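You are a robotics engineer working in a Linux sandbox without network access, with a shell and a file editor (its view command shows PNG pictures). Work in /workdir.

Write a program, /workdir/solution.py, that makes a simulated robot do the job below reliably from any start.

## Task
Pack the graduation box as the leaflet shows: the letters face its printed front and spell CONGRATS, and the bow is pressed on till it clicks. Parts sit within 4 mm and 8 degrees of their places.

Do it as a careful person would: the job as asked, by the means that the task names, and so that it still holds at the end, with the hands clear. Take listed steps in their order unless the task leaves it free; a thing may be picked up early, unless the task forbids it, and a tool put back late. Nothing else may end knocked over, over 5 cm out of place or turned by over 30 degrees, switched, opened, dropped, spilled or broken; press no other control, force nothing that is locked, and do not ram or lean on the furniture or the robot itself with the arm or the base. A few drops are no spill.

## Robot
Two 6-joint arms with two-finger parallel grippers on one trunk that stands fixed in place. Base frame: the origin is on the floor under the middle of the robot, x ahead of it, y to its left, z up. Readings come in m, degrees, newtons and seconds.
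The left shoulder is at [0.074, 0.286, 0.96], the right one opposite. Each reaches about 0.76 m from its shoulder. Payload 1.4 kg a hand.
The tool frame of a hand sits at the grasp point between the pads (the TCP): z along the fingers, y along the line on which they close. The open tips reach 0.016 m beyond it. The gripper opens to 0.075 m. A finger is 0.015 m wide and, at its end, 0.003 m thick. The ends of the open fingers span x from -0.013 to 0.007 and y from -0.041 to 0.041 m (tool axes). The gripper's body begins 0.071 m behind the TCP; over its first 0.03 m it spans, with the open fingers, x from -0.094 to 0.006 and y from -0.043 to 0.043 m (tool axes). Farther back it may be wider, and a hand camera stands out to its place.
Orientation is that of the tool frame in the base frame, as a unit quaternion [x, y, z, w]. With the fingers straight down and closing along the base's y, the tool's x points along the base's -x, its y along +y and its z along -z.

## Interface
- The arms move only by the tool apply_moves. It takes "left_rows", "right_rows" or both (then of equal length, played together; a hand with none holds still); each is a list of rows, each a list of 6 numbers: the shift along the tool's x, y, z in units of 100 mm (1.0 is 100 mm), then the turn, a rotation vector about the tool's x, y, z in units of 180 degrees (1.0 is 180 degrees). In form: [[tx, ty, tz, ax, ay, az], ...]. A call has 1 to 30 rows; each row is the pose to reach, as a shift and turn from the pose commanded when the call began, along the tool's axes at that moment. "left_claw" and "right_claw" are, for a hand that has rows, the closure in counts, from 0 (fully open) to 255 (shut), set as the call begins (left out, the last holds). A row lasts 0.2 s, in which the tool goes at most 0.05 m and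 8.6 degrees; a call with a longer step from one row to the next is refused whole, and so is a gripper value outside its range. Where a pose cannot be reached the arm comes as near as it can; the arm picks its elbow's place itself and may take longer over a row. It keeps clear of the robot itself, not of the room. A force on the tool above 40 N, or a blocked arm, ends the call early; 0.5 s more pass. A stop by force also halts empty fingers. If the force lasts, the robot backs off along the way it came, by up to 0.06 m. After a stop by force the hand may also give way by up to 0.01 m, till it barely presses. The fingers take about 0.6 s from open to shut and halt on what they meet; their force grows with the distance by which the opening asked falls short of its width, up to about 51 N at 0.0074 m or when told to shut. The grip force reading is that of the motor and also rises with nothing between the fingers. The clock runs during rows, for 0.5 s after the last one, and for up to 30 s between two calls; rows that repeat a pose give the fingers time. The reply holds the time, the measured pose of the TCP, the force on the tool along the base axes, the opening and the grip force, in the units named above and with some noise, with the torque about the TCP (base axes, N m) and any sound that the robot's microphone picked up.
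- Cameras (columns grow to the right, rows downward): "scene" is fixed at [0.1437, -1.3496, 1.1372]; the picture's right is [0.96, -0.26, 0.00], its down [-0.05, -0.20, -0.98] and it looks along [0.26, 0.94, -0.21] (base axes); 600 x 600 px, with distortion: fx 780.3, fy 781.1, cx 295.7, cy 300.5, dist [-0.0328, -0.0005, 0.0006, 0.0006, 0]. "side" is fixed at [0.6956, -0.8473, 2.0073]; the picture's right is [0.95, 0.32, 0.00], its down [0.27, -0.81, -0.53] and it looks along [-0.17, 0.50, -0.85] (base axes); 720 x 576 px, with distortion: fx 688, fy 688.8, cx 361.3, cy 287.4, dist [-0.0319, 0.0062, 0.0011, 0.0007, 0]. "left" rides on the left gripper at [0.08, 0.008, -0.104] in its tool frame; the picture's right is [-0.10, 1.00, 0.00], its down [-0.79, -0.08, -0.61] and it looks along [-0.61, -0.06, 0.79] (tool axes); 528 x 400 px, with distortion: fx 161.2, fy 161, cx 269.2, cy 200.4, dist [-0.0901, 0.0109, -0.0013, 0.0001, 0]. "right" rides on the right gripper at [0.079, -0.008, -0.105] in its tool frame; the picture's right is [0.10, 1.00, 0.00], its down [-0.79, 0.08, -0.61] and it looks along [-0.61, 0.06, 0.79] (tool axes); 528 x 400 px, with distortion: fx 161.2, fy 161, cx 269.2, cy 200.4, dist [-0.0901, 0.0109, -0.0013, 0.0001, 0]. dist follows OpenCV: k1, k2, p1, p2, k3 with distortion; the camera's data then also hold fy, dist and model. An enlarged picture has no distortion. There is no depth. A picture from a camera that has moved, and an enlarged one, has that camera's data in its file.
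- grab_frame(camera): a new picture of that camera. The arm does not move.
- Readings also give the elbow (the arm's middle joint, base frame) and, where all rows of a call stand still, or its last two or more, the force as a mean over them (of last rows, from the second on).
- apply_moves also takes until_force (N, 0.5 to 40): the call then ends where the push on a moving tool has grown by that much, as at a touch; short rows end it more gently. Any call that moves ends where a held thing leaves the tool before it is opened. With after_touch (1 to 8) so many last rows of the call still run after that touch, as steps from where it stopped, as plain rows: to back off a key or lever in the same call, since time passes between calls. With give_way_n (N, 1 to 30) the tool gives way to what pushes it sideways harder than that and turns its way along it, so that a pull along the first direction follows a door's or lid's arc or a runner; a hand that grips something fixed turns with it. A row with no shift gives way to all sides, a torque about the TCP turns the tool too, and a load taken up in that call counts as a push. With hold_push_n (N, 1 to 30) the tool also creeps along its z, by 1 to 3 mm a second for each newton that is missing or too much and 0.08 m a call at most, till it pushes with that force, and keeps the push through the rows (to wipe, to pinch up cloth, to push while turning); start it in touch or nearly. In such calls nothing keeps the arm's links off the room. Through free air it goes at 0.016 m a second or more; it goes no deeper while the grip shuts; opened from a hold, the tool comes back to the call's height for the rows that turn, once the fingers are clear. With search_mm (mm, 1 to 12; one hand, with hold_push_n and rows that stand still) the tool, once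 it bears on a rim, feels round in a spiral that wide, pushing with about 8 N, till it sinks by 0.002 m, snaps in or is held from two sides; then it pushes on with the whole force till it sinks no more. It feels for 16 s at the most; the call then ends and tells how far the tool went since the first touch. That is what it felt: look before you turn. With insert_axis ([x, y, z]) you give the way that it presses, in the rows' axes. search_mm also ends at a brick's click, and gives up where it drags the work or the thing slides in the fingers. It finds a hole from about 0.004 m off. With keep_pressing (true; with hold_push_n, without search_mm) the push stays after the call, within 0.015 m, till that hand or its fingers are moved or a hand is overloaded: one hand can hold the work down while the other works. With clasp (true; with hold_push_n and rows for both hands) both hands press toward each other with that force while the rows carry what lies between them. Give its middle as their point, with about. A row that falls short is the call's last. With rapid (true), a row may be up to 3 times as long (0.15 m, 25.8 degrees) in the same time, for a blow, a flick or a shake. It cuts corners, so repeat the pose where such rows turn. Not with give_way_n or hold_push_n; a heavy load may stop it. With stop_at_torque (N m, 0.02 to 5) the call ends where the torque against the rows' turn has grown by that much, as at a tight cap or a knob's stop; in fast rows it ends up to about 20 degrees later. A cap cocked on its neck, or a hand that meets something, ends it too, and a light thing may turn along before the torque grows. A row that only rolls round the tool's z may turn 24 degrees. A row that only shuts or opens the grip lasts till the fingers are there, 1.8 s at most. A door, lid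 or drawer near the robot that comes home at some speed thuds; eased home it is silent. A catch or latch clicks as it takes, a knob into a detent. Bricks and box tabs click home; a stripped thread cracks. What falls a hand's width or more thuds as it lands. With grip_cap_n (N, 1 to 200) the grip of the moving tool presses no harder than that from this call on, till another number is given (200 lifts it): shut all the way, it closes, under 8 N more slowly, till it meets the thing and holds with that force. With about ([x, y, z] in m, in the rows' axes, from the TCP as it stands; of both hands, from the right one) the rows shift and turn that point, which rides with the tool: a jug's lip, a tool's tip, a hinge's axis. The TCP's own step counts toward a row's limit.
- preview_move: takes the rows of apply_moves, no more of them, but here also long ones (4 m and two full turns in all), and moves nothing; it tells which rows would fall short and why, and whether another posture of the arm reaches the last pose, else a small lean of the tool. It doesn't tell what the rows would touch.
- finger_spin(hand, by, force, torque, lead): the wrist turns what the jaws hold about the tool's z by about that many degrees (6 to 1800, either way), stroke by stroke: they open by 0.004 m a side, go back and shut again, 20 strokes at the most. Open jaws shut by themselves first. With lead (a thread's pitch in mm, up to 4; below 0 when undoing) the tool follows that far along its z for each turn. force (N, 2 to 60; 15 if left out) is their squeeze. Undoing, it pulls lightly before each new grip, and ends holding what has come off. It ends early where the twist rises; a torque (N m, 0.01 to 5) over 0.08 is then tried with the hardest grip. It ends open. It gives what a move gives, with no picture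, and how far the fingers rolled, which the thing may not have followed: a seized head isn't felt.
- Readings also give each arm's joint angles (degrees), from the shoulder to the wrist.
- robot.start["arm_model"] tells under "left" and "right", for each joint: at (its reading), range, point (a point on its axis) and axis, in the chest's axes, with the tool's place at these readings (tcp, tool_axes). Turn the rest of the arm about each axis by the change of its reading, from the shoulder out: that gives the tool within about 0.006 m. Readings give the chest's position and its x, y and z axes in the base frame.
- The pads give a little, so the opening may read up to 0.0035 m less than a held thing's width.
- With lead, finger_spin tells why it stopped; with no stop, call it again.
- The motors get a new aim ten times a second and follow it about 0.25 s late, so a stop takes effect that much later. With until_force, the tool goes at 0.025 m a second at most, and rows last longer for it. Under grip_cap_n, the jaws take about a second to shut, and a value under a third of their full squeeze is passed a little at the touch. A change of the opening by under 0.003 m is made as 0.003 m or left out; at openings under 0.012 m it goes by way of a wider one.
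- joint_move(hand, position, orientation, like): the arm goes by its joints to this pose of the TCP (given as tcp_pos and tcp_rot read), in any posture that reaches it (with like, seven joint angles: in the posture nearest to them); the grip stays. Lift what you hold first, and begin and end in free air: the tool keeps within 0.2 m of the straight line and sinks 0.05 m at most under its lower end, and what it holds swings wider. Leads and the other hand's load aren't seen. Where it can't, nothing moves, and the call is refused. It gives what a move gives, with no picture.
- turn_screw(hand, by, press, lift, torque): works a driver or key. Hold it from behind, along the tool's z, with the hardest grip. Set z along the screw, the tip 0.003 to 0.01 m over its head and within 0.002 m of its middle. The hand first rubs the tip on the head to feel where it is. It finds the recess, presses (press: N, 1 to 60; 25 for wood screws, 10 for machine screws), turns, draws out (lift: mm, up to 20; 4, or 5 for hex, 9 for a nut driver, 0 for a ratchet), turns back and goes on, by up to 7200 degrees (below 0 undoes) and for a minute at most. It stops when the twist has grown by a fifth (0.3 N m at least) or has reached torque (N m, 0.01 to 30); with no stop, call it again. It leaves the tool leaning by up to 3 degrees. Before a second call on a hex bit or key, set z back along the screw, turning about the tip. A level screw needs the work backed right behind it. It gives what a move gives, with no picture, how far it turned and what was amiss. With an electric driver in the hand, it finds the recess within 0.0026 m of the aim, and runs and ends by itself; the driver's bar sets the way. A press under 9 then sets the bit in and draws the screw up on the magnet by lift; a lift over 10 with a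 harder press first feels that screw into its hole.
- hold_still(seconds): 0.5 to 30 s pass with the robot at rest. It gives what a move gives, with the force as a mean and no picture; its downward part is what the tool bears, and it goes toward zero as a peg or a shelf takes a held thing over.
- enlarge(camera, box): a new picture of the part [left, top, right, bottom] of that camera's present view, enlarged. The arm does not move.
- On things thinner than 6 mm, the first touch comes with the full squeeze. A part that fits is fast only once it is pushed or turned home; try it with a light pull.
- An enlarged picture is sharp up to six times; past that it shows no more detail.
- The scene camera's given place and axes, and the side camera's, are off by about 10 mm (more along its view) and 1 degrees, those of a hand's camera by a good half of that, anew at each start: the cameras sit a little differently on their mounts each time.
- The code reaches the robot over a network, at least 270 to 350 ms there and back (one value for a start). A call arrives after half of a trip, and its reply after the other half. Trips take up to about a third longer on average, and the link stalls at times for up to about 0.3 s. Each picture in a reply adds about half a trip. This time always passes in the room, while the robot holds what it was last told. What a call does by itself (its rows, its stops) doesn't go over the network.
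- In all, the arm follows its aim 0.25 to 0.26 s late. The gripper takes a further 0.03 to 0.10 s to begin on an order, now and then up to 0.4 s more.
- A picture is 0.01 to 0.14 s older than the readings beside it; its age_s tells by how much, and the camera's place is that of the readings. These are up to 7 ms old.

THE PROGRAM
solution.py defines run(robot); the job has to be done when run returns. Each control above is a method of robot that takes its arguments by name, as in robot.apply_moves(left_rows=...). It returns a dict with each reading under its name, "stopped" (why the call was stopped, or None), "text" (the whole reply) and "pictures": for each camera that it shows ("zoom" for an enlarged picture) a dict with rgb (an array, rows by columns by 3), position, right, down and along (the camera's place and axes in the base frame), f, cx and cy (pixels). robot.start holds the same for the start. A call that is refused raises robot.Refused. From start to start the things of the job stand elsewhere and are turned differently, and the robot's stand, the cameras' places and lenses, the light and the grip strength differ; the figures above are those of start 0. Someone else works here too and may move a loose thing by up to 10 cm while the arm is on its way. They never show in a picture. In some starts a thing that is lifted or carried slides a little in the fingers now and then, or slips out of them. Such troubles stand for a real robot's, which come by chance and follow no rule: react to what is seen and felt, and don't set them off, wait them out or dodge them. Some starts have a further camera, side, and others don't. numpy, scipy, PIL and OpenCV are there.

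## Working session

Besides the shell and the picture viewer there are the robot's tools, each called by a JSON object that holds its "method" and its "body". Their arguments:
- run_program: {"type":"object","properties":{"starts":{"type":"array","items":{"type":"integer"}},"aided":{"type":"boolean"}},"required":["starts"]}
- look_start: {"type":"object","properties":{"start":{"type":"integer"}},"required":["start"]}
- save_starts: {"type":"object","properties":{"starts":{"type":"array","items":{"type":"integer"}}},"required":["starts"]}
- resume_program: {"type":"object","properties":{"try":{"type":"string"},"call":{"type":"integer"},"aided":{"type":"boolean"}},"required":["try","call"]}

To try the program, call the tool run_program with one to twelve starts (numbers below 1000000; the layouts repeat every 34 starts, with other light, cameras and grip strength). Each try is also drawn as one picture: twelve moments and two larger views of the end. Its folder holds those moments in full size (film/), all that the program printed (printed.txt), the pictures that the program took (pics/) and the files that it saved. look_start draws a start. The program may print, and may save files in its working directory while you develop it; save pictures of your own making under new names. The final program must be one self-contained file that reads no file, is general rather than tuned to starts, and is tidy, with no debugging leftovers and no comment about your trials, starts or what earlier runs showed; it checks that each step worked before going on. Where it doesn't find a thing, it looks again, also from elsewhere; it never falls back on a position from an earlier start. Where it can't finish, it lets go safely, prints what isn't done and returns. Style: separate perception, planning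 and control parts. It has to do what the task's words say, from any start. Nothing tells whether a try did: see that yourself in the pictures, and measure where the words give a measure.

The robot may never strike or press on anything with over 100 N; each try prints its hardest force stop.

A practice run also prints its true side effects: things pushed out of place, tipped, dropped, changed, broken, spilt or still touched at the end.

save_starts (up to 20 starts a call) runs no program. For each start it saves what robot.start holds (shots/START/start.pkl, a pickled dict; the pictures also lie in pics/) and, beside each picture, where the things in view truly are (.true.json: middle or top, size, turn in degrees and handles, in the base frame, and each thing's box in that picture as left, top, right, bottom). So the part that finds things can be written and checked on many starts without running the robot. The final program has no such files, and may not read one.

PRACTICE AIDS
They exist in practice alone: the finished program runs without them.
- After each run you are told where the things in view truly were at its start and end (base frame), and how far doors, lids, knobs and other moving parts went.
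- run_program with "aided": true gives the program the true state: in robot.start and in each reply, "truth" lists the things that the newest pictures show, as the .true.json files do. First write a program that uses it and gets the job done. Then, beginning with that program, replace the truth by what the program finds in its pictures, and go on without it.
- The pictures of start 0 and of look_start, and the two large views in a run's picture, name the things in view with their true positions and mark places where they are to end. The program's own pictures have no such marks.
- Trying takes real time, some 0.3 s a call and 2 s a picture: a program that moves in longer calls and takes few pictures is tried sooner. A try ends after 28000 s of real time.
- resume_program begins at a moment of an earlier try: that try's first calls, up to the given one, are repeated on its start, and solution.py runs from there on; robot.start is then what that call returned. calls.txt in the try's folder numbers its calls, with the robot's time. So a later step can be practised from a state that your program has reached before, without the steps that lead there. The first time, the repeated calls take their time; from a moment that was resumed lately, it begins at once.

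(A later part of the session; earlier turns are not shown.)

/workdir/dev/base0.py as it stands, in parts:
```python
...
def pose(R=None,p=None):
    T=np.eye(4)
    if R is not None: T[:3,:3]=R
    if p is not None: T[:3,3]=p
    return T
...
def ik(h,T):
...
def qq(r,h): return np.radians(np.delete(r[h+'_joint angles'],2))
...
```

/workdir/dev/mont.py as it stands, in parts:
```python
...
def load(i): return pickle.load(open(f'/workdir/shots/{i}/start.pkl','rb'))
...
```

View /workdir/dev/g1.png

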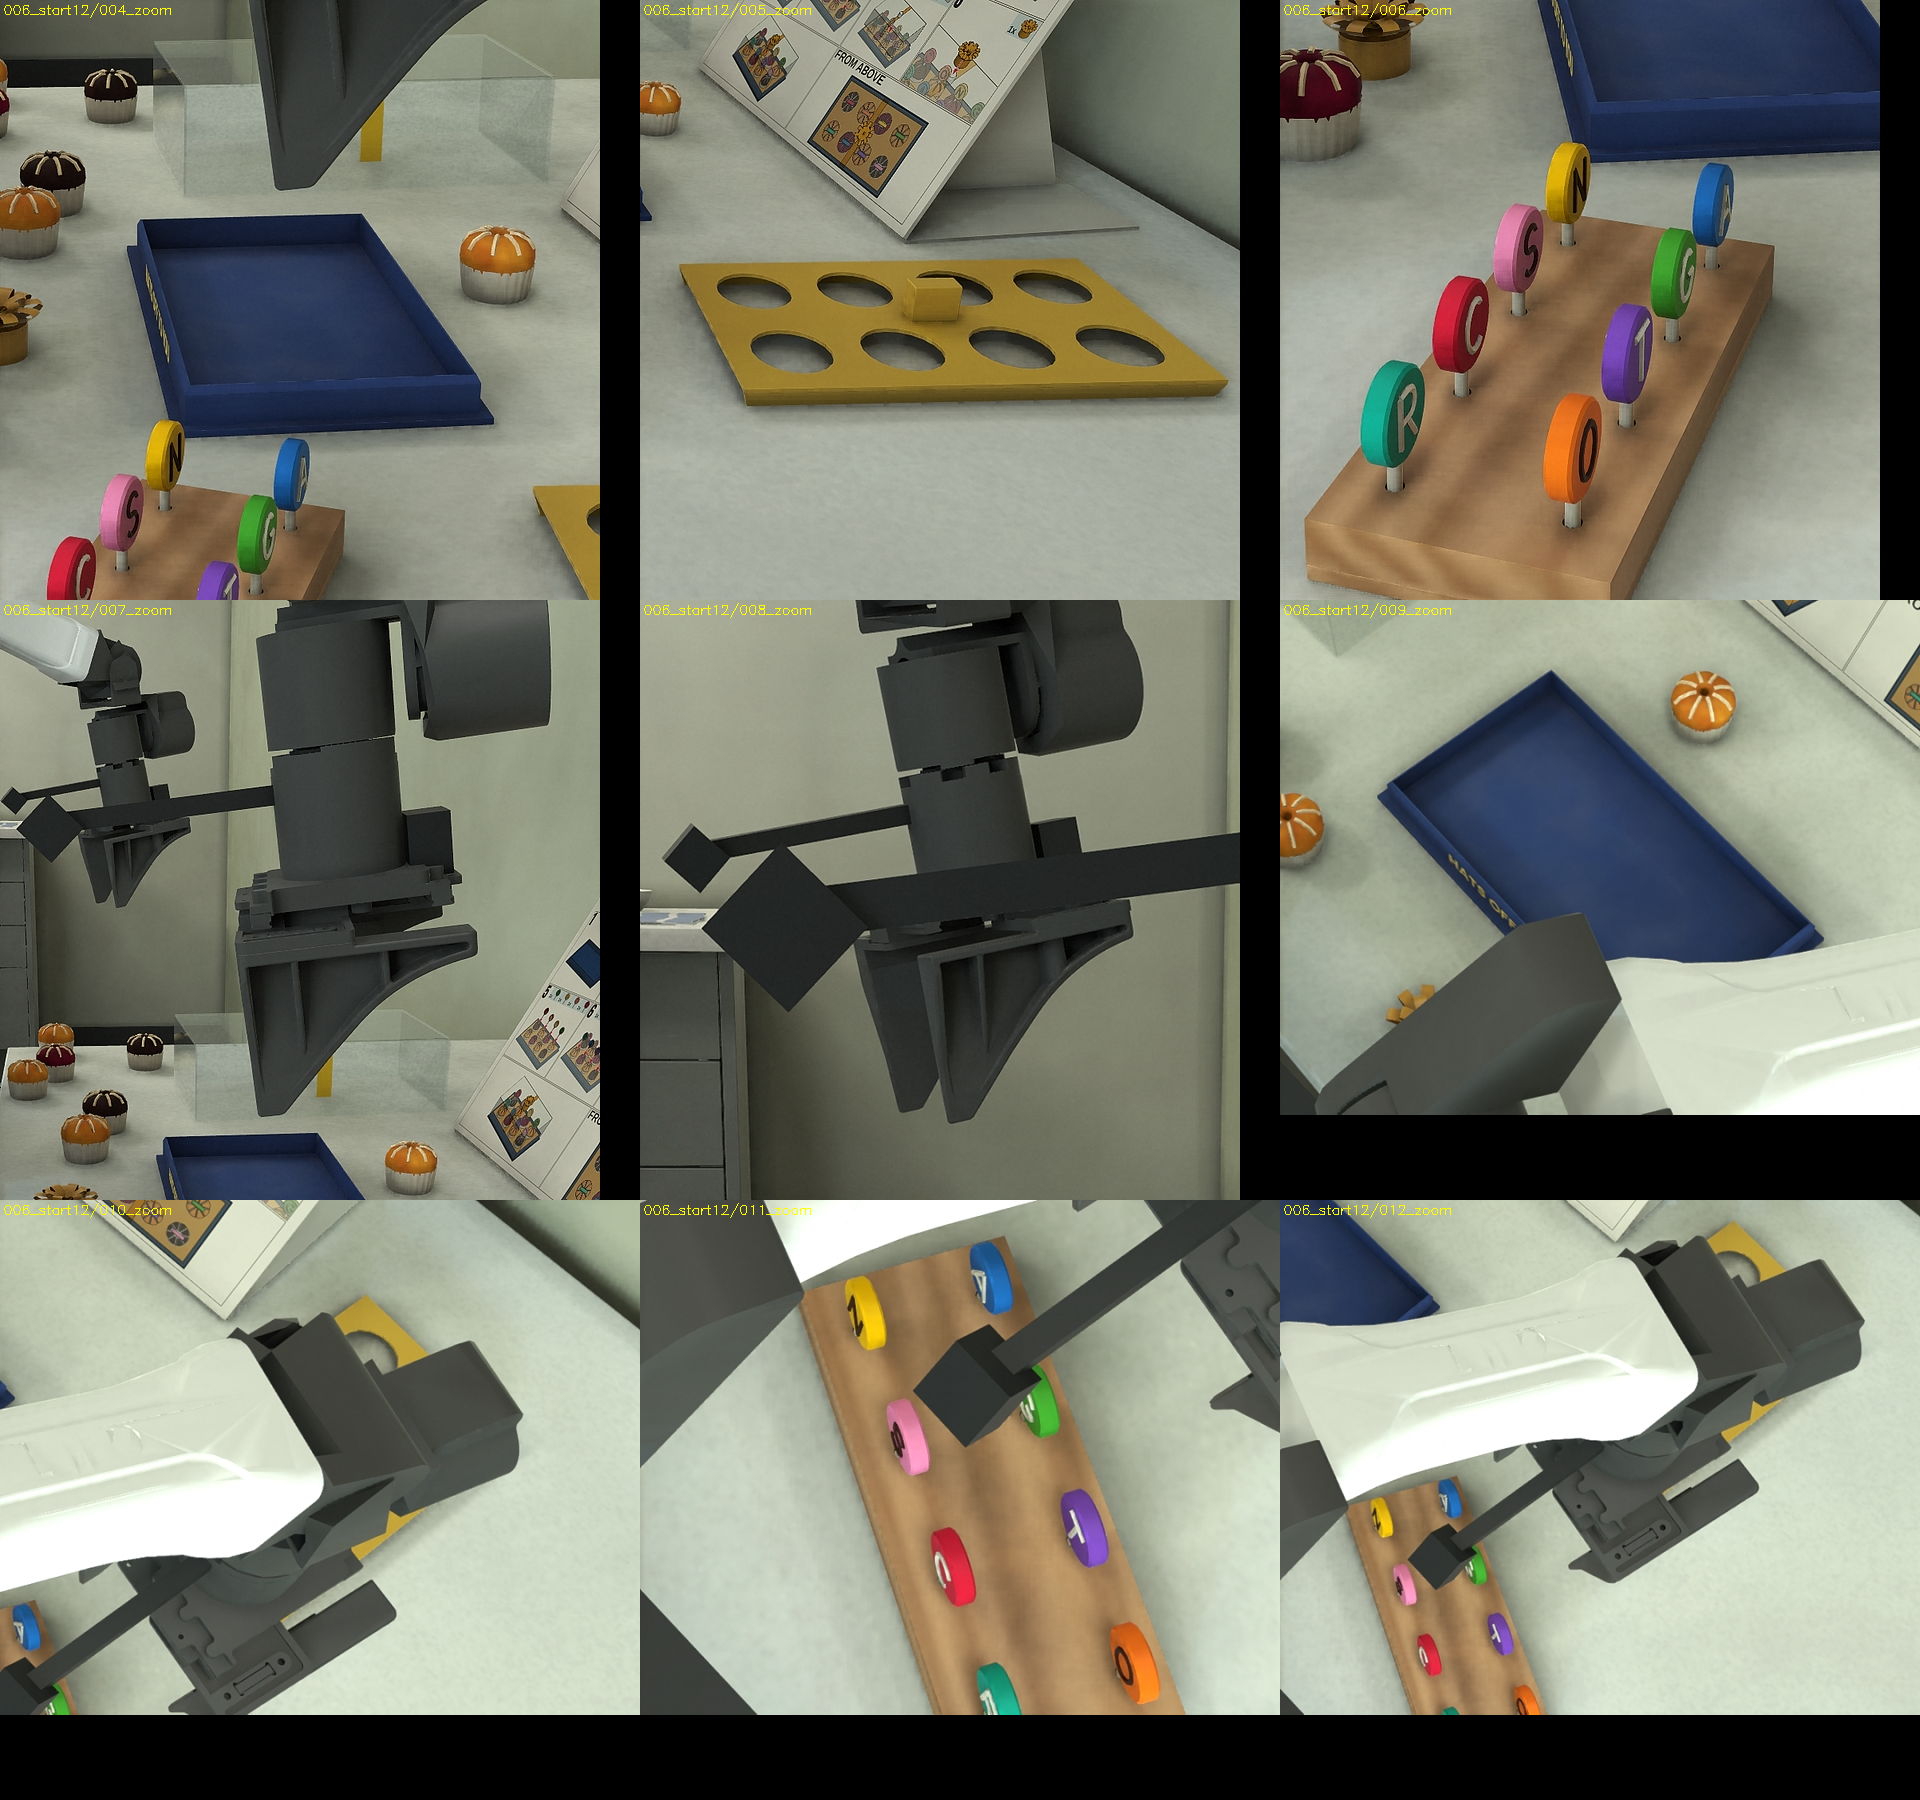

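View /workdir/dev/g2.png

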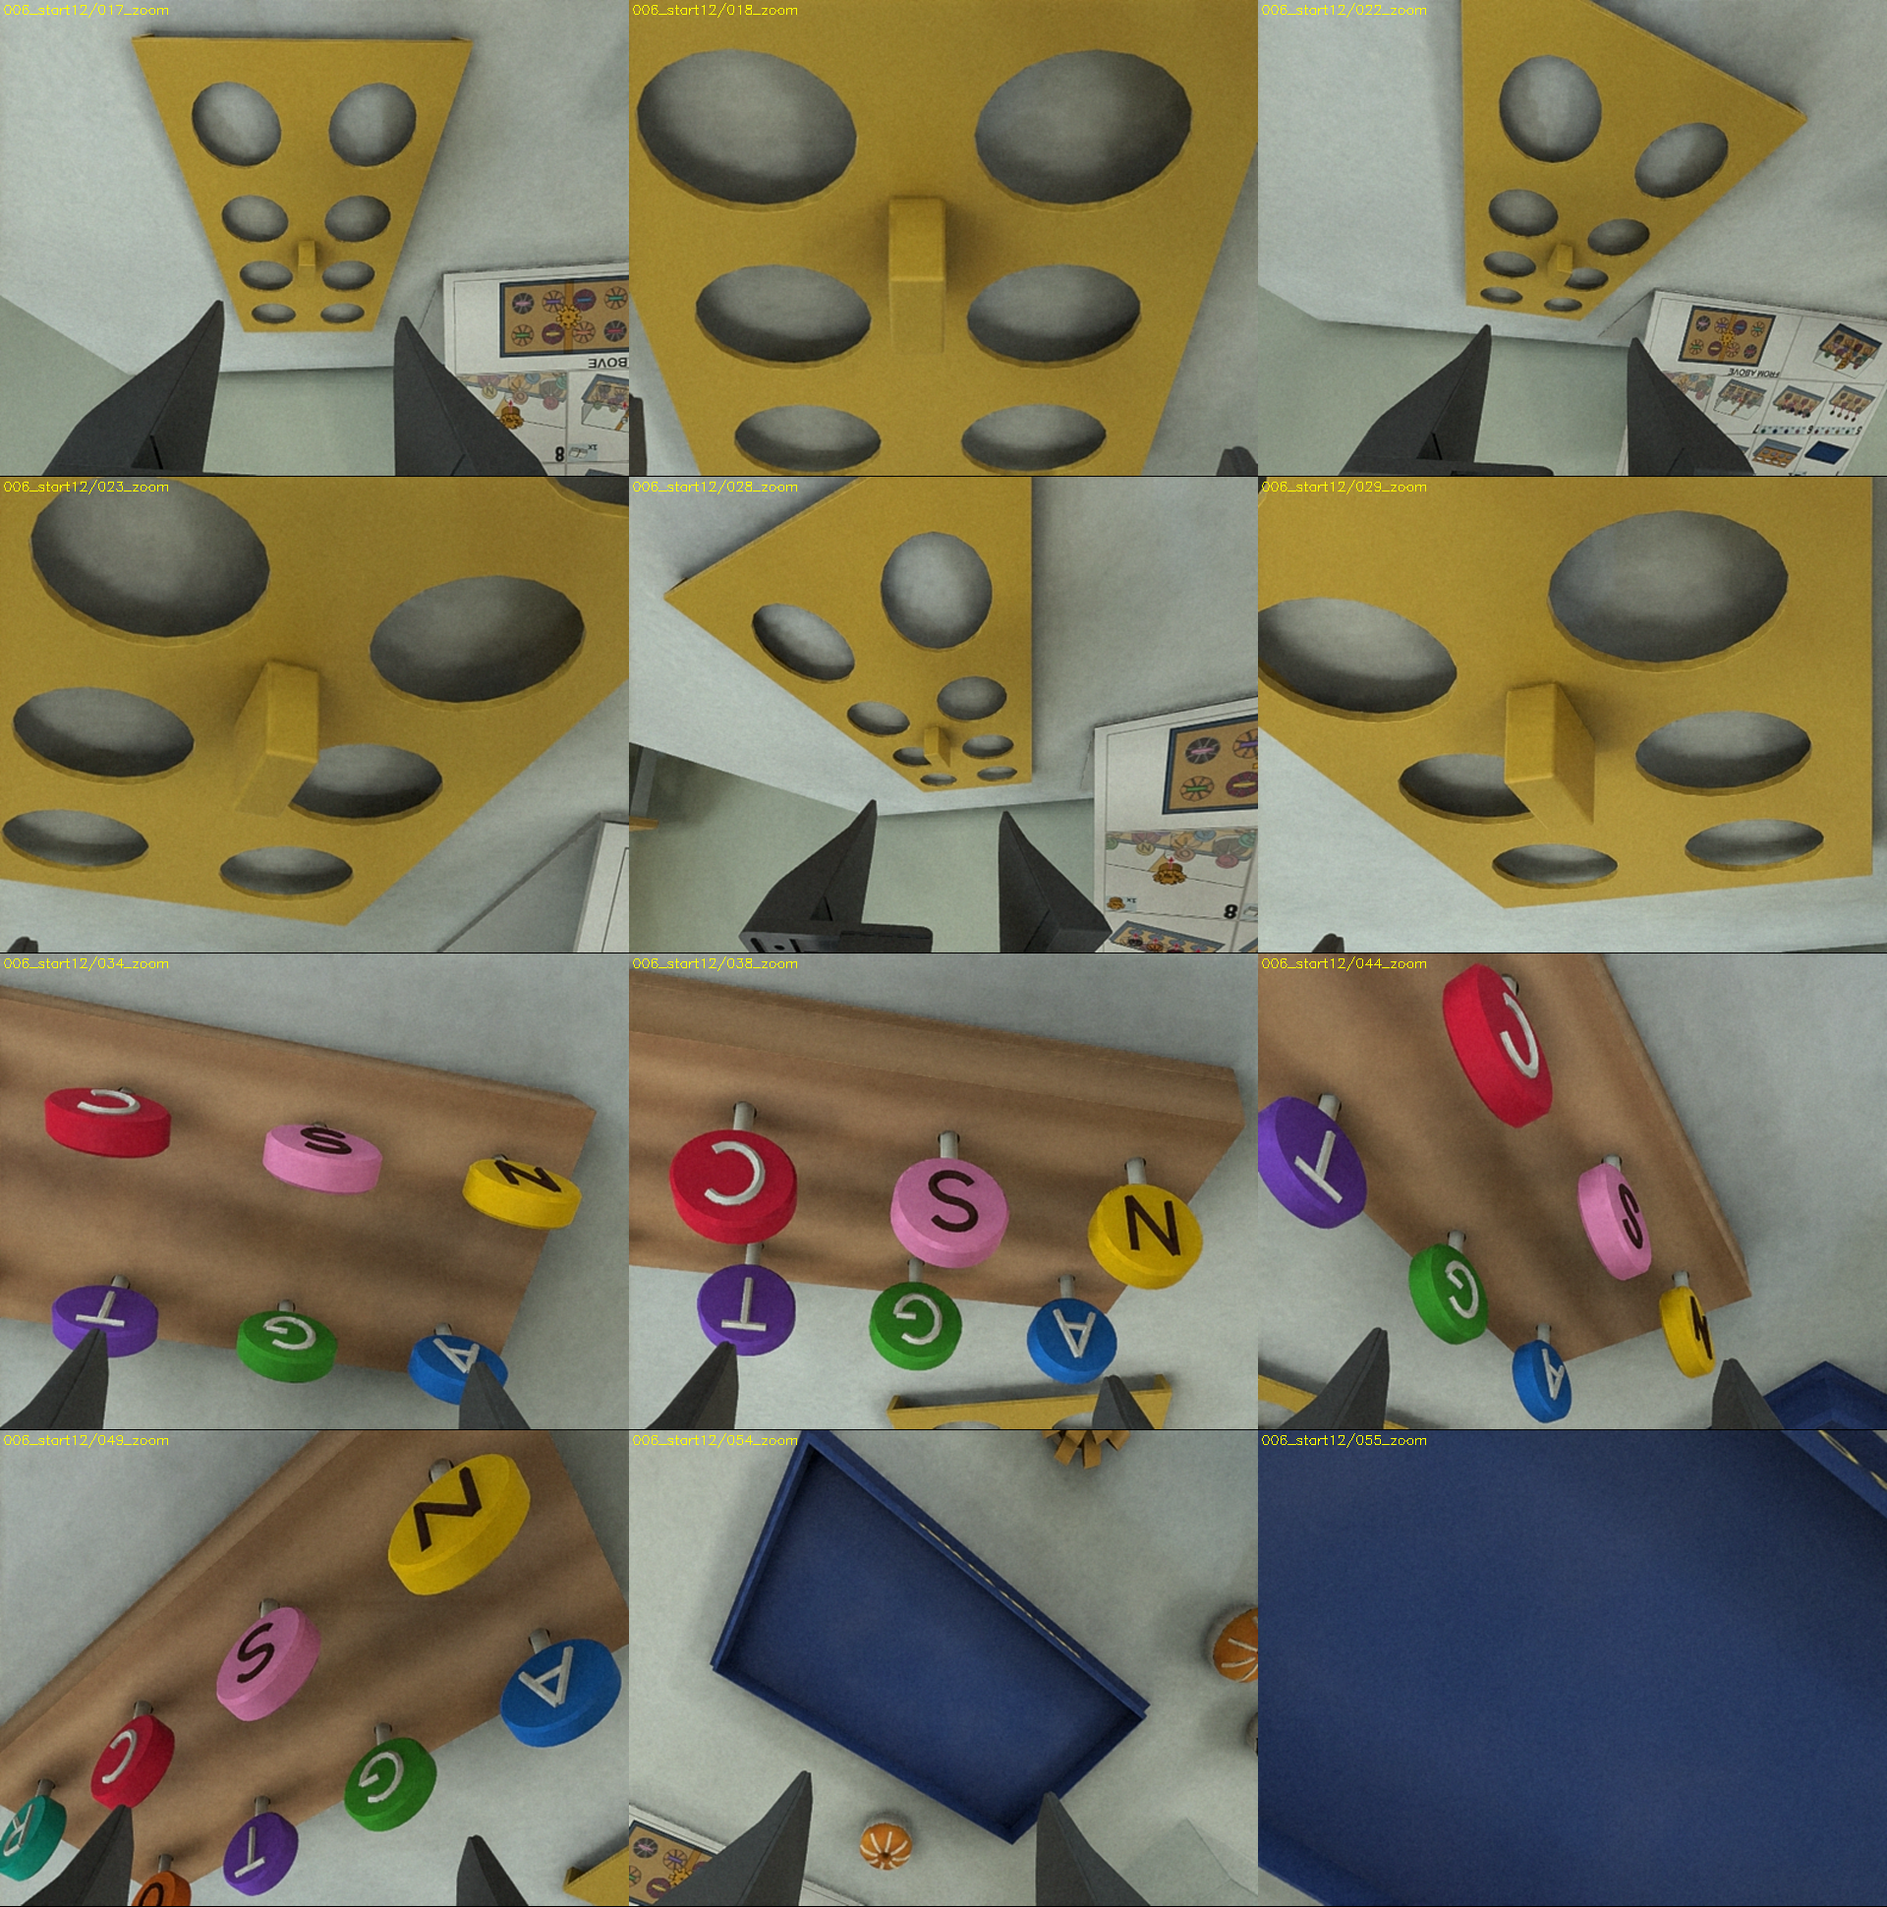

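View /workdir/dev/g.png

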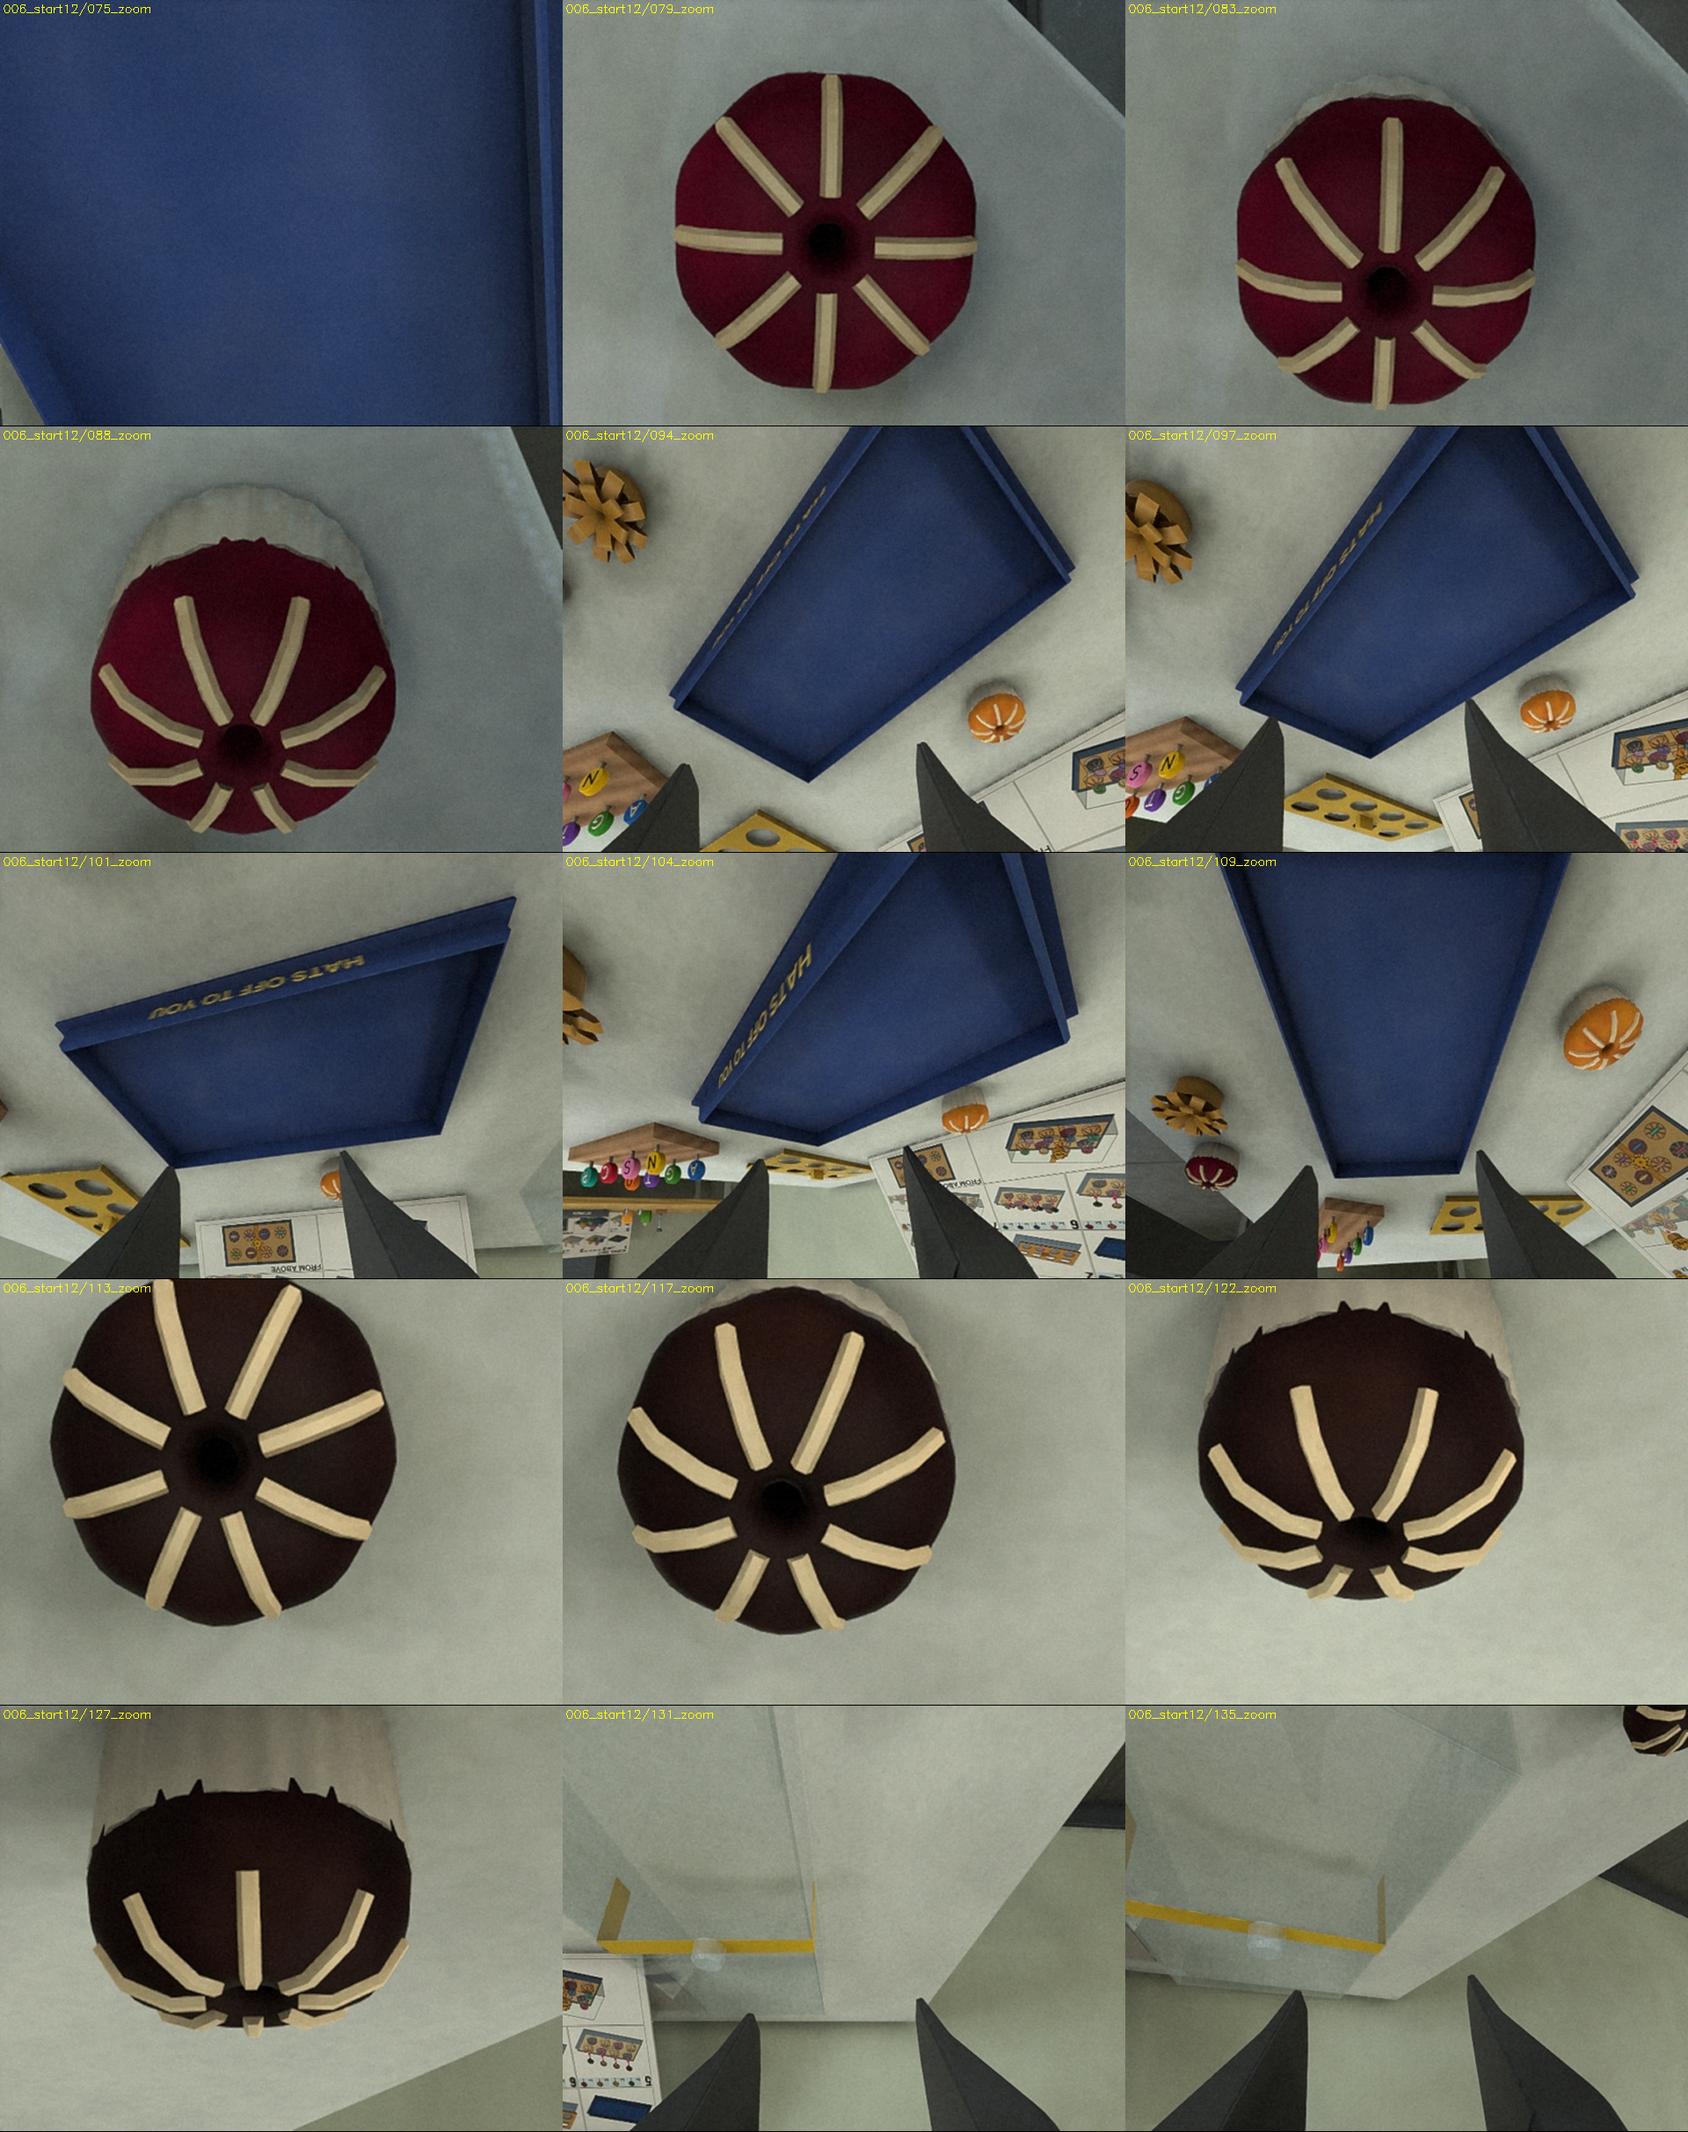

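```bash
cd /workdir; cat > dev/runs.py <<'EOF'
import pickle,glob,json,cv2,numpy as np,os
from base0 import *
def rundir(n,start=None):
    L=sorted(glob.glob(f'/workdir/runs/{n:03d}_start{"*" if start is None else start}'))
    return L[0]
def loadrun(n,start=None):
    d=rundir(n,start); log=pickle.load(open(d+'/log.pkl','rb'))
    files=[f for f in sorted(glob.glob(d+'/pics/*.png'),key=lambda f:int(os.path.basename(f).split('_')[0])) if not os.path.basename(f).startswith('000')]
    pics=[]
    for e in log:
        if 'pic' in e:
            e['file']=files[e['pic']]; c=e['cam']; e['C']=pose(np.c_[c['right'],c['down'],c['along']],c['position']); e['name']=e['kw']['camera']; pics.append(e)
    return log,pics
def img(e): return cv2.imread(e['file'])[...,::-1].copy()
np.set_printoptions(precision=4,suppress=True,linewidth=170)
EOF
cd dev; python3 - <<'EOF'
from runs import *
log,pics=loadrun(6)
prev={}
for e in log:
    if e['kind']=='apply_moves':
        h='left' if 'left_rows' in e['kw'] else 'right'
        qc=ik(h,e['cmd'][h]); qm=qq(e['rep'],h)
        if qc is None: continue
        if h in prev: print(h[0],np.round(np.degrees(qc),0),'d',np.round(np.degrees(qc-prev[h]),0),'err',np.round(np.degrees(qm-qc),1),e['rep'][h+'_force'])
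        prev[h]=qc
print([(i,os.path.basename(e['file'])[:3],e['name'][:2]) for i,e in enumerate(pics)])
EOF
```

```text
r [-11.  32.  93.  26.  90.  -0.] d [ 11.  22.  -7. -35.   2.  12.] err [-0.5 -0.7  0.9  1.3 -0.9 -1.1] [-2.1, 1.0, 0.6]
r [-11.  32.  93.  26.  90.  -0.] d [0. 0. 0. 0. 0. 0.] err [-0.5 -0.7  0.9  1.2 -0.9 -1. ] [-2.4, 0.7, 0.1]
r [-17.  30. 100.  13.  73. -21.] d [ -6.  -1.   8. -13. -17. -21.] err [ 0.4  0.6 -0.6  1.2  1.3  1.3] [2.0, -0.5, -0.5]
r [-17.  33. 102.   8.  73. -21.] d [ 0.  2.  2. -4.  0.  0.] err [ 0.3 -0.9 -1.1  1.3  1.   0.8] [0.9, 0.3, -0.3]
r [-17.  30. 100.  13.  73. -21.] d [ 0. -2. -2.  4.  0.  0.] err [ 0.4  1.3  0.9 -1.6  1.   0.8] [0.4, 0.1, -0.8]
r [ -5.  30. 103.   5. 108.  19.] d [13. -0.  3. -8. 35. 40.] err [-0.1  1.5 -1.   2.  -1.  -1.1] [2.2, -0.7, -0.2]
r [ -5.  34. 106.  -2. 108.  19.] d [ 0.  4.  3. -7.  0.  0.] err [-0.2 -1.5 -1.2  2.2 -0.7 -0.8] [-0.1, -0.1, 0.4]
r [ -5.  30. 103.   5. 108.  19.] d [ 0. -4. -3.  7.  0.  0.] err [-0.2  1.8  1.  -1.  -0.7 -0.8] [0.1, 0.4, -2.3]
r [-21.  14. 116.  49.  90.  -0.] d [-16. -16.  13.  44. -18. -19.] err [ 0.2  1.5 -1.4 -0.8  1.   0.9] [2.3, -0.3, 0.1]
r [-21.  15. 117.  48.  90.  -0.] d [ 0.  1.  1. -1.  0.  0.] err [ 0.2  0.8 -1.   0.6  0.9  0.7] [3.2, -0.8, -0.5]
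r [-21.  14. 116.  49.  90.  -0.] d [ 0. -1. -1.  1.  0.  0.] err [ 0.2  1.5 -0.2 -0.7  0.9  0.7] [1.8, 0.3, -0.4]
r [-21. -23. 154.  20.  90.  -0.] d [  0. -38.  37. -29.   0.   0.] err [ 0.3  0.9 -0.8  1.5  0.8  0.7] [1.3, 0.6, -0.1]
r [-21. -21. 156.  16.  90.  -0.] d [ 0.  2.  2. -4.  0.  0.] err [ 0.2 -0.6 -0.7  1.4  0.8  0.7] [-0.6, 0.6, 1.6]
r [-21. -23. 154.  20.  90.  -0.] d [ 0. -2. -2.  4.  0.  0.] err [ 0.3  1.2  1.3 -1.7  0.8  0.7] [0.3, 0.1, -1.7]
r [-24.  -3. 135.  36.  74. -52.] d [ -4.  20. -18.  16. -16. -52.] err [ 0.6 -0.8  1.  -1.3  0.9  1.5] [-1.2, 1.8, -0.8]
r [-24.   0. 138.  29.  74. -52.] d [ 0.  3.  3. -6.  0.  0.] err [ 0.6 -0.6 -0.8  1.4  0.8  1. ] [0.2, 0.0, 1.5]
r [-24.  -3. 135.  36.  74. -52.] d [ 0. -3. -3.  6.  0.  0.] err [ 0.6  1.1  1.  -1.5  0.8  1. ] [-0.7, -0.3, -2.0]
r [-17.  -3. 135.  36. 106.  52.] d [  8.  -0.   0.   0.  32. 104.] err [-0.6  1.   0.9 -0.9 -1.  -1.2] [0.7, -1.1, -1.4]
r [-17.   0. 138.  29. 106.  52.] d [ 0.  3.  3. -6.  0.  0.] err [-0.4 -0.7 -0.9  1.6 -0.8 -0.6] [-0.1, -0.5, 0.8]
r [-17.  -3. 135.  36. 106.  52.] d [ 0. -3. -3.  6.  0.  0.] err [-0.4  1.1  1.  -1.5 -0.8 -0.6] [-0.2, -0.9, -1.2]
r [30. 36. 62. 82. 90.  0.] d [ 47.  40. -74.  46. -16. -52.] err [-0.3 -1.8  1.3 -1.2  0.8  0.9] [-4.0, -0.7, -0.6]
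r [30. 36. 62. 82. 90.  0.] d [0. 0. 0. 0. 0. 0.] err [-0.2 -1.7  1.3 -0.9  0.8  0.7] [-3.6, -2.0, -1.2]
r [ 30.  11. 112.  37.  90.   0.] d [  0. -26.  51. -45.   0.   0.] err [-0.2  1.2 -0.4  2.2  0.5  0.6] [2.3, 1.8, -0.2]
r [ 30.  11. 112.  37.  90.   0.] d [0. 0. 0. 0. 0. 0.] err [-0.1  1.1 -0.3  1.2  0.5  0.5] [1.5, 0.8, 0.7]
r [ 36.  20. 105.  39. 103.  39.] d [ 6. 10. -7.  2. 13. 39.] err [-0.3 -1.3  1.2 -1.1 -0.9 -1.4] [-1.7, -2.1, 0.0]
r [ 36.  20. 105.  39. 103.  39.] d [0. 0. 0. 0. 0. 0.] err [-0.3 -1.3  1.2 -1.1 -0.7 -1. ] [-2.4, -2.3, 0.4]
r [ 30.   3. 138.  -1.  90.   0.] d [ -6. -18.  33. -40. -13. -39.] err [ 0.9  1.6 -0.9  1.6  1.4  1.4] [2.0, 2.3, 0.0]
r [ 30.   8. 141.  -8.  90.   0.] d [ 0.  5.  3. -8.  0.  0.] err [ 0.5 -0.7 -1.1  1.8  1.   0.8] [0.4, -0.7, 0.5]
r [ 30.   3. 138.  -1.  90.   0.] d [ 0. -5. -3.  8.  0.  0.] err [ 0.1  0.8  1.  -1.3  0.8  0.5] [0.2, 0.5, -1.3]
r [ 29.  30.  88.  54.  83. -41.] d [ -1.  28. -50.  55.  -7. -41.] err [ 0.3 -1.6  1.  -1.4  0.9  1. ] [-2.6, -1.3, -0.2]
r [ 29.  30.  88.  54.  83. -41.] d [0. 0. 0. 0. 0. 0.] err [ 0.3 -1.6  1.  -1.1  0.8  0.7] [-1.8, -0.7, -1.0]
r [ 34.  22. 112.  62.  90.  -0.] d [ 6. -9. 24.  8.  7. 41.] err [-0.3  1.9 -1.4 -0.7 -0.7 -1.1] [2.5, 1.1, -0.5]
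r [ 34.  24. 114.  57.  90.  -0.] d [ 0.  3.  2. -5.  0.  0.] err [-0.2 -0.5 -1.3  1.6 -0.6 -0.7] [0.9, -0.6, 0.7]
r [ 34.  22. 112.  62.  90.  -0.] d [ 0. -3. -2.  5.  0.  0.] err [-0.3  1.7  0.5 -1.  -0.6 -0.8] [-0.5, -0.7, -1.4]
r [ 34.   3. 130.  47.  90.   0.] d [  0. -18.  18. -15.   0.   0.] err [-0.2  1.3 -1.   1.4 -0.5 -0.4] [0.7, 1.0, -0.5]
r [ 34.   5. 132.  43.  90.   0.] d [ 0.  2.  2. -4.  0.  0.] err [-0.2 -0.7 -0.9  1.5 -0.5 -0.3] [0.4, -0.2, 0.3]
r [ 34.   3. 130.  47.  90.   0.] d [ 0. -2. -2.  4.  0.  0.] err [-0.3  1.3  1.1 -1.2 -0.5 -0.4] [0.3, -0.4, -1.2]
r [ 33. -17. 146.  37.  85. -21.] d [ -1. -20.  16. -10.  -5. -21.] err [ 0.3  1.1 -0.9  1.2  1.1  1.1] [1.2, 0.5, 0.1]
r [ 33. -14. 149.  31.  85. -21.] d [ 0.  2.  3. -5.  0.  0.] err [ 0.4 -0.7 -0.7  1.3  1.1  0.8] [-1.8, 0.7, 0.4]
r [-22.  10. 100.  61.  88. -12.] d [-55.  24. -49.  29.   3.   9.] err [ 0.2 -1.8  2.  -1.7 -0.5 -0.8] [-2.2, 1.4, 0.1]
l [47. 49. 42. 80. 90. -0.] d [ 69.  39. -58.  19.   2.  12.] err [ 0.  -1.9  2.3 -1.8 -1.1 -0.7] [-3.6, 3.1, -1.8]
l [47. 49. 42. 80. 90. -0.] d [0. 0. 0. 0. 0. 0.] err [ 0.  -1.9  2.3 -1.7 -1.1 -0.6] [-2.8, 4.4, -1.4]
l [47. 35. 78. 47. 90. -0.] d [  0. -14.  36. -33.   0.  -0.] err [ 0.   2.4 -1.9  2.4 -0.9 -0.4] [2.3, -2.6, -0.3]
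l [47. 35. 78. 47. 90. -0.] d [0. 0. 0. 0. 0. 0.] err [ 0.   2.4 -1.9  1.8 -0.9 -0.4] [1.4, -2.0, 0.1]
l [ 52.  46.  65.  54. 103.  38.] d [  5.  11. -13.   7.  13.  38.] err [-0.3 -1.9  1.7 -1.4 -1.1 -1.2] [-1.7, 2.6, -1.2]
l [ 52.  46.  65.  54. 103.  38.] d [0. 0. 0. 0. 0. 0.] err [-0.3 -1.8  1.5 -1.2 -0.8 -0.8] [-1.7, 3.6, -1.3]
l [ 47.  25. 109.   6.  90.  -0.] d [ -5. -21.  44. -48. -13. -38.] err [ 0.2  1.8 -0.7  1.7  0.8  1. ] [1.6, -2.1, -0.5]
l [ 47.  28. 112.   0.  90.  -0.] d [ 0.  3.  2. -6.  0.  0.] err [-0.1 -1.2 -0.6  1.3  0.4  0.4] [-0.5, 0.3, 0.8]
l [ 47.  25. 109.   6.  90.  -0.] d [ 0. -3. -2.  6.  0.  0.] err [-0.2  2.1  1.7 -2.2  0.4  0.4] [-0.9, 0.8, -0.7]
l [ 42.  47.  62.  56.  76. -43.] d [ -5.  22. -47.  50. -14. -43.] err [ 0.2 -1.4  1.1 -1.7  0.6  0.9] [-2.8, 2.0, -0.6]
l [ 42.  47.  62.  56.  76. -43.] d [0. 0. 0. 0. 0. 0.] err [ 0.2 -1.4  1.1 -1.4  0.5  0.5] [-2.6, 1.4, -1.2]
l [-16.  51.  62.  81.  90.  -0.] d [-58.   4.   0.  25.  14.  43.] err [ 0.  -1.3  1.  -1.8 -0.8 -0.9] [-3.6, -0.7, 0.2]
l [-16.  53.  65.  77.  90.  -0.] d [ 0.  1.  3. -4.  0.  0.] err [-0.1 -1.6 -0.3  1.1 -0.8 -0.8] [0.4, 0.5, 0.6]
l [-16.  51.  62.  81.  90.  -0.] d [ 0. -1. -3.  4.  0.  0.] err [ 0.  -0.2  1.8 -1.8 -0.8 -0.8] [-2.2, 0.3, -0.2]
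l [-16.  31.  93.  56.  90.  -0.] d [  0. -20.  30. -25.   0.   0.] err [ 0.1  1.4 -0.9  1.6 -0.6 -0.6] [2.2, 0.1, 0.0]
l [-16.  32.  95.  53.  90.  -0.] d [ 0.  1.  2. -3.  0.  0.] err [ 0.2  0.1 -0.6  1.3 -0.6 -0.4] [1.9, 1.0, 0.5]
l [-16.  31.  93.  56.  90.  -0.] d [ 0. -1. -2.  3.  0.  0.] err [ 0.1  1.4  1.2 -1.8 -0.6 -0.4] [0.2, -0.2, -0.9]
l [-16.  -2. 138.  14.  90.   0.] d [  0. -33.  45. -42.   0.   0.] err [ 0.3  1.4 -1.   1.9 -0.2 -0.3] [1.9, -0.6, -0.9]
l [-16.   1. 141.   8.  90.   0.] d [ 0.  4.  3. -6.  0.  0.] err [ 0.2 -0.5 -1.   1.8 -0.2 -0.3] [0.6, 0.1, 1.1]
l [-16.  -2. 138.  14.  90.   0.] d [ 0. -4. -3.  6.  0.  0.] err [ 0.3  1.4  1.  -1.6 -0.1 -0.3] [0.3, -0.3, -1.7]
l [ -4. -10. 152.  -2. 112.  23.] d [ 11.  -8.  14. -16.  22.  23.] err [-0.4  1.2 -1.1  1.7 -1.3 -1.3] [1.5, 1.0, -0.5]
l [ -4.  -1. 156. -16. 112.  23.] d [  0.   9.   4. -13.   0.   0.] err [-0.3 -0.7 -1.2  2.7 -0.9 -0.6] [0.1, 0.7, 1.5]
l [ -4. -10. 152.  -2. 112.  23.] d [ 0. -9. -4. 13.  0.  0.] err [-0.3  0.6  0.9 -1.3 -0.9 -0.6] [-0.8, 0.4, -1.5]
l [ -4.  17. 104.  29.  90.  -0.] d [  1.  27. -48.  31. -22. -23.] err [-0.3 -0.9  1.1 -1.8  1.1  1. ] [-2.9, 0.7, -0.8]
l [ -4.  17. 104.  29.  90.  -0.] d [0. 0. 0. 0. 0. 0.] err [-0.3 -0.9  1.1 -1.4  0.9  0.8] [-2.0, 0.8, -0.2]
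l [  8.  13. 115.  18. 112.  29.] d [ 11.  -4.  11. -12.  22.  29.] err [-0.2  1.9 -1.8  2.  -1.1 -1. ] [2.6, -0.1, -0.1]
l [  8.  13. 115.  18. 112.  29.] d [0. 0. 0. 0. 0. 0.] err [-0.2  1.9 -1.6  1.8 -1.1 -0.9] [2.4, -0.5, 0.3]
l [ -4.  10. 141. -26.  90.   0.] d [-11.  -3.  26. -43. -22. -29.] err [ 0.3  1.3 -0.7  2.1  1.1  1. ] [2.6, -0.5, -0.8]
l [ -4.  10. 141. -26.  90.   0.] d [0. 0. 0. 0. 0. 0.] err [ 0.3  1.3 -0.7  1.7  0.8  0.7] [1.6, 0.3, -0.2]
[(0, '004', 'sc'), (1, '005', 'sc'), (2, '006', 'sc'), (3, '007', 'sc'), (4, '008', 'sc'), (5, '009', 'si'), (6, '010', 'si'), (7, '011', 'si'), (8, '012', 'si'), (9, '013', 'si'), (10, '017', 'ri'), (11, '018', 'ri'), (12, '022', 'ri'), (13, '023', 'ri'), (14, '028', 'ri'), (15, '029', 'ri'), (16, '034', 'ri'), (17, '038', 'ri'), (18, '044', 'ri'), (19, '049', 'ri'), (20, '054', 'ri'), (21, '055', 'ri'), (22, '059', 'ri'), (23, '060', 'ri'), (24, '063', 'ri'), (25, '064', 'ri'), (26, '068', 'ri'), (27, '069', 'ri'), (28, '074', 'ri'), (29, '075', 'ri'), (30, '079', 'ri'), (31, '083', 'ri'), (32, '088', 'ri'), (33, '094', 'le'), (34, '097', 'le'), (35, '101', 'le'), (36, '104', 'le'), (37, '109', 'le'), (38, '113', 'le'), (39, '117', 'le'), (40, '122', 'le'), (41, '127', 'le'), (42, '131', 'le'), (43, '135', 'le'), (44, '138', 'le')]
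```

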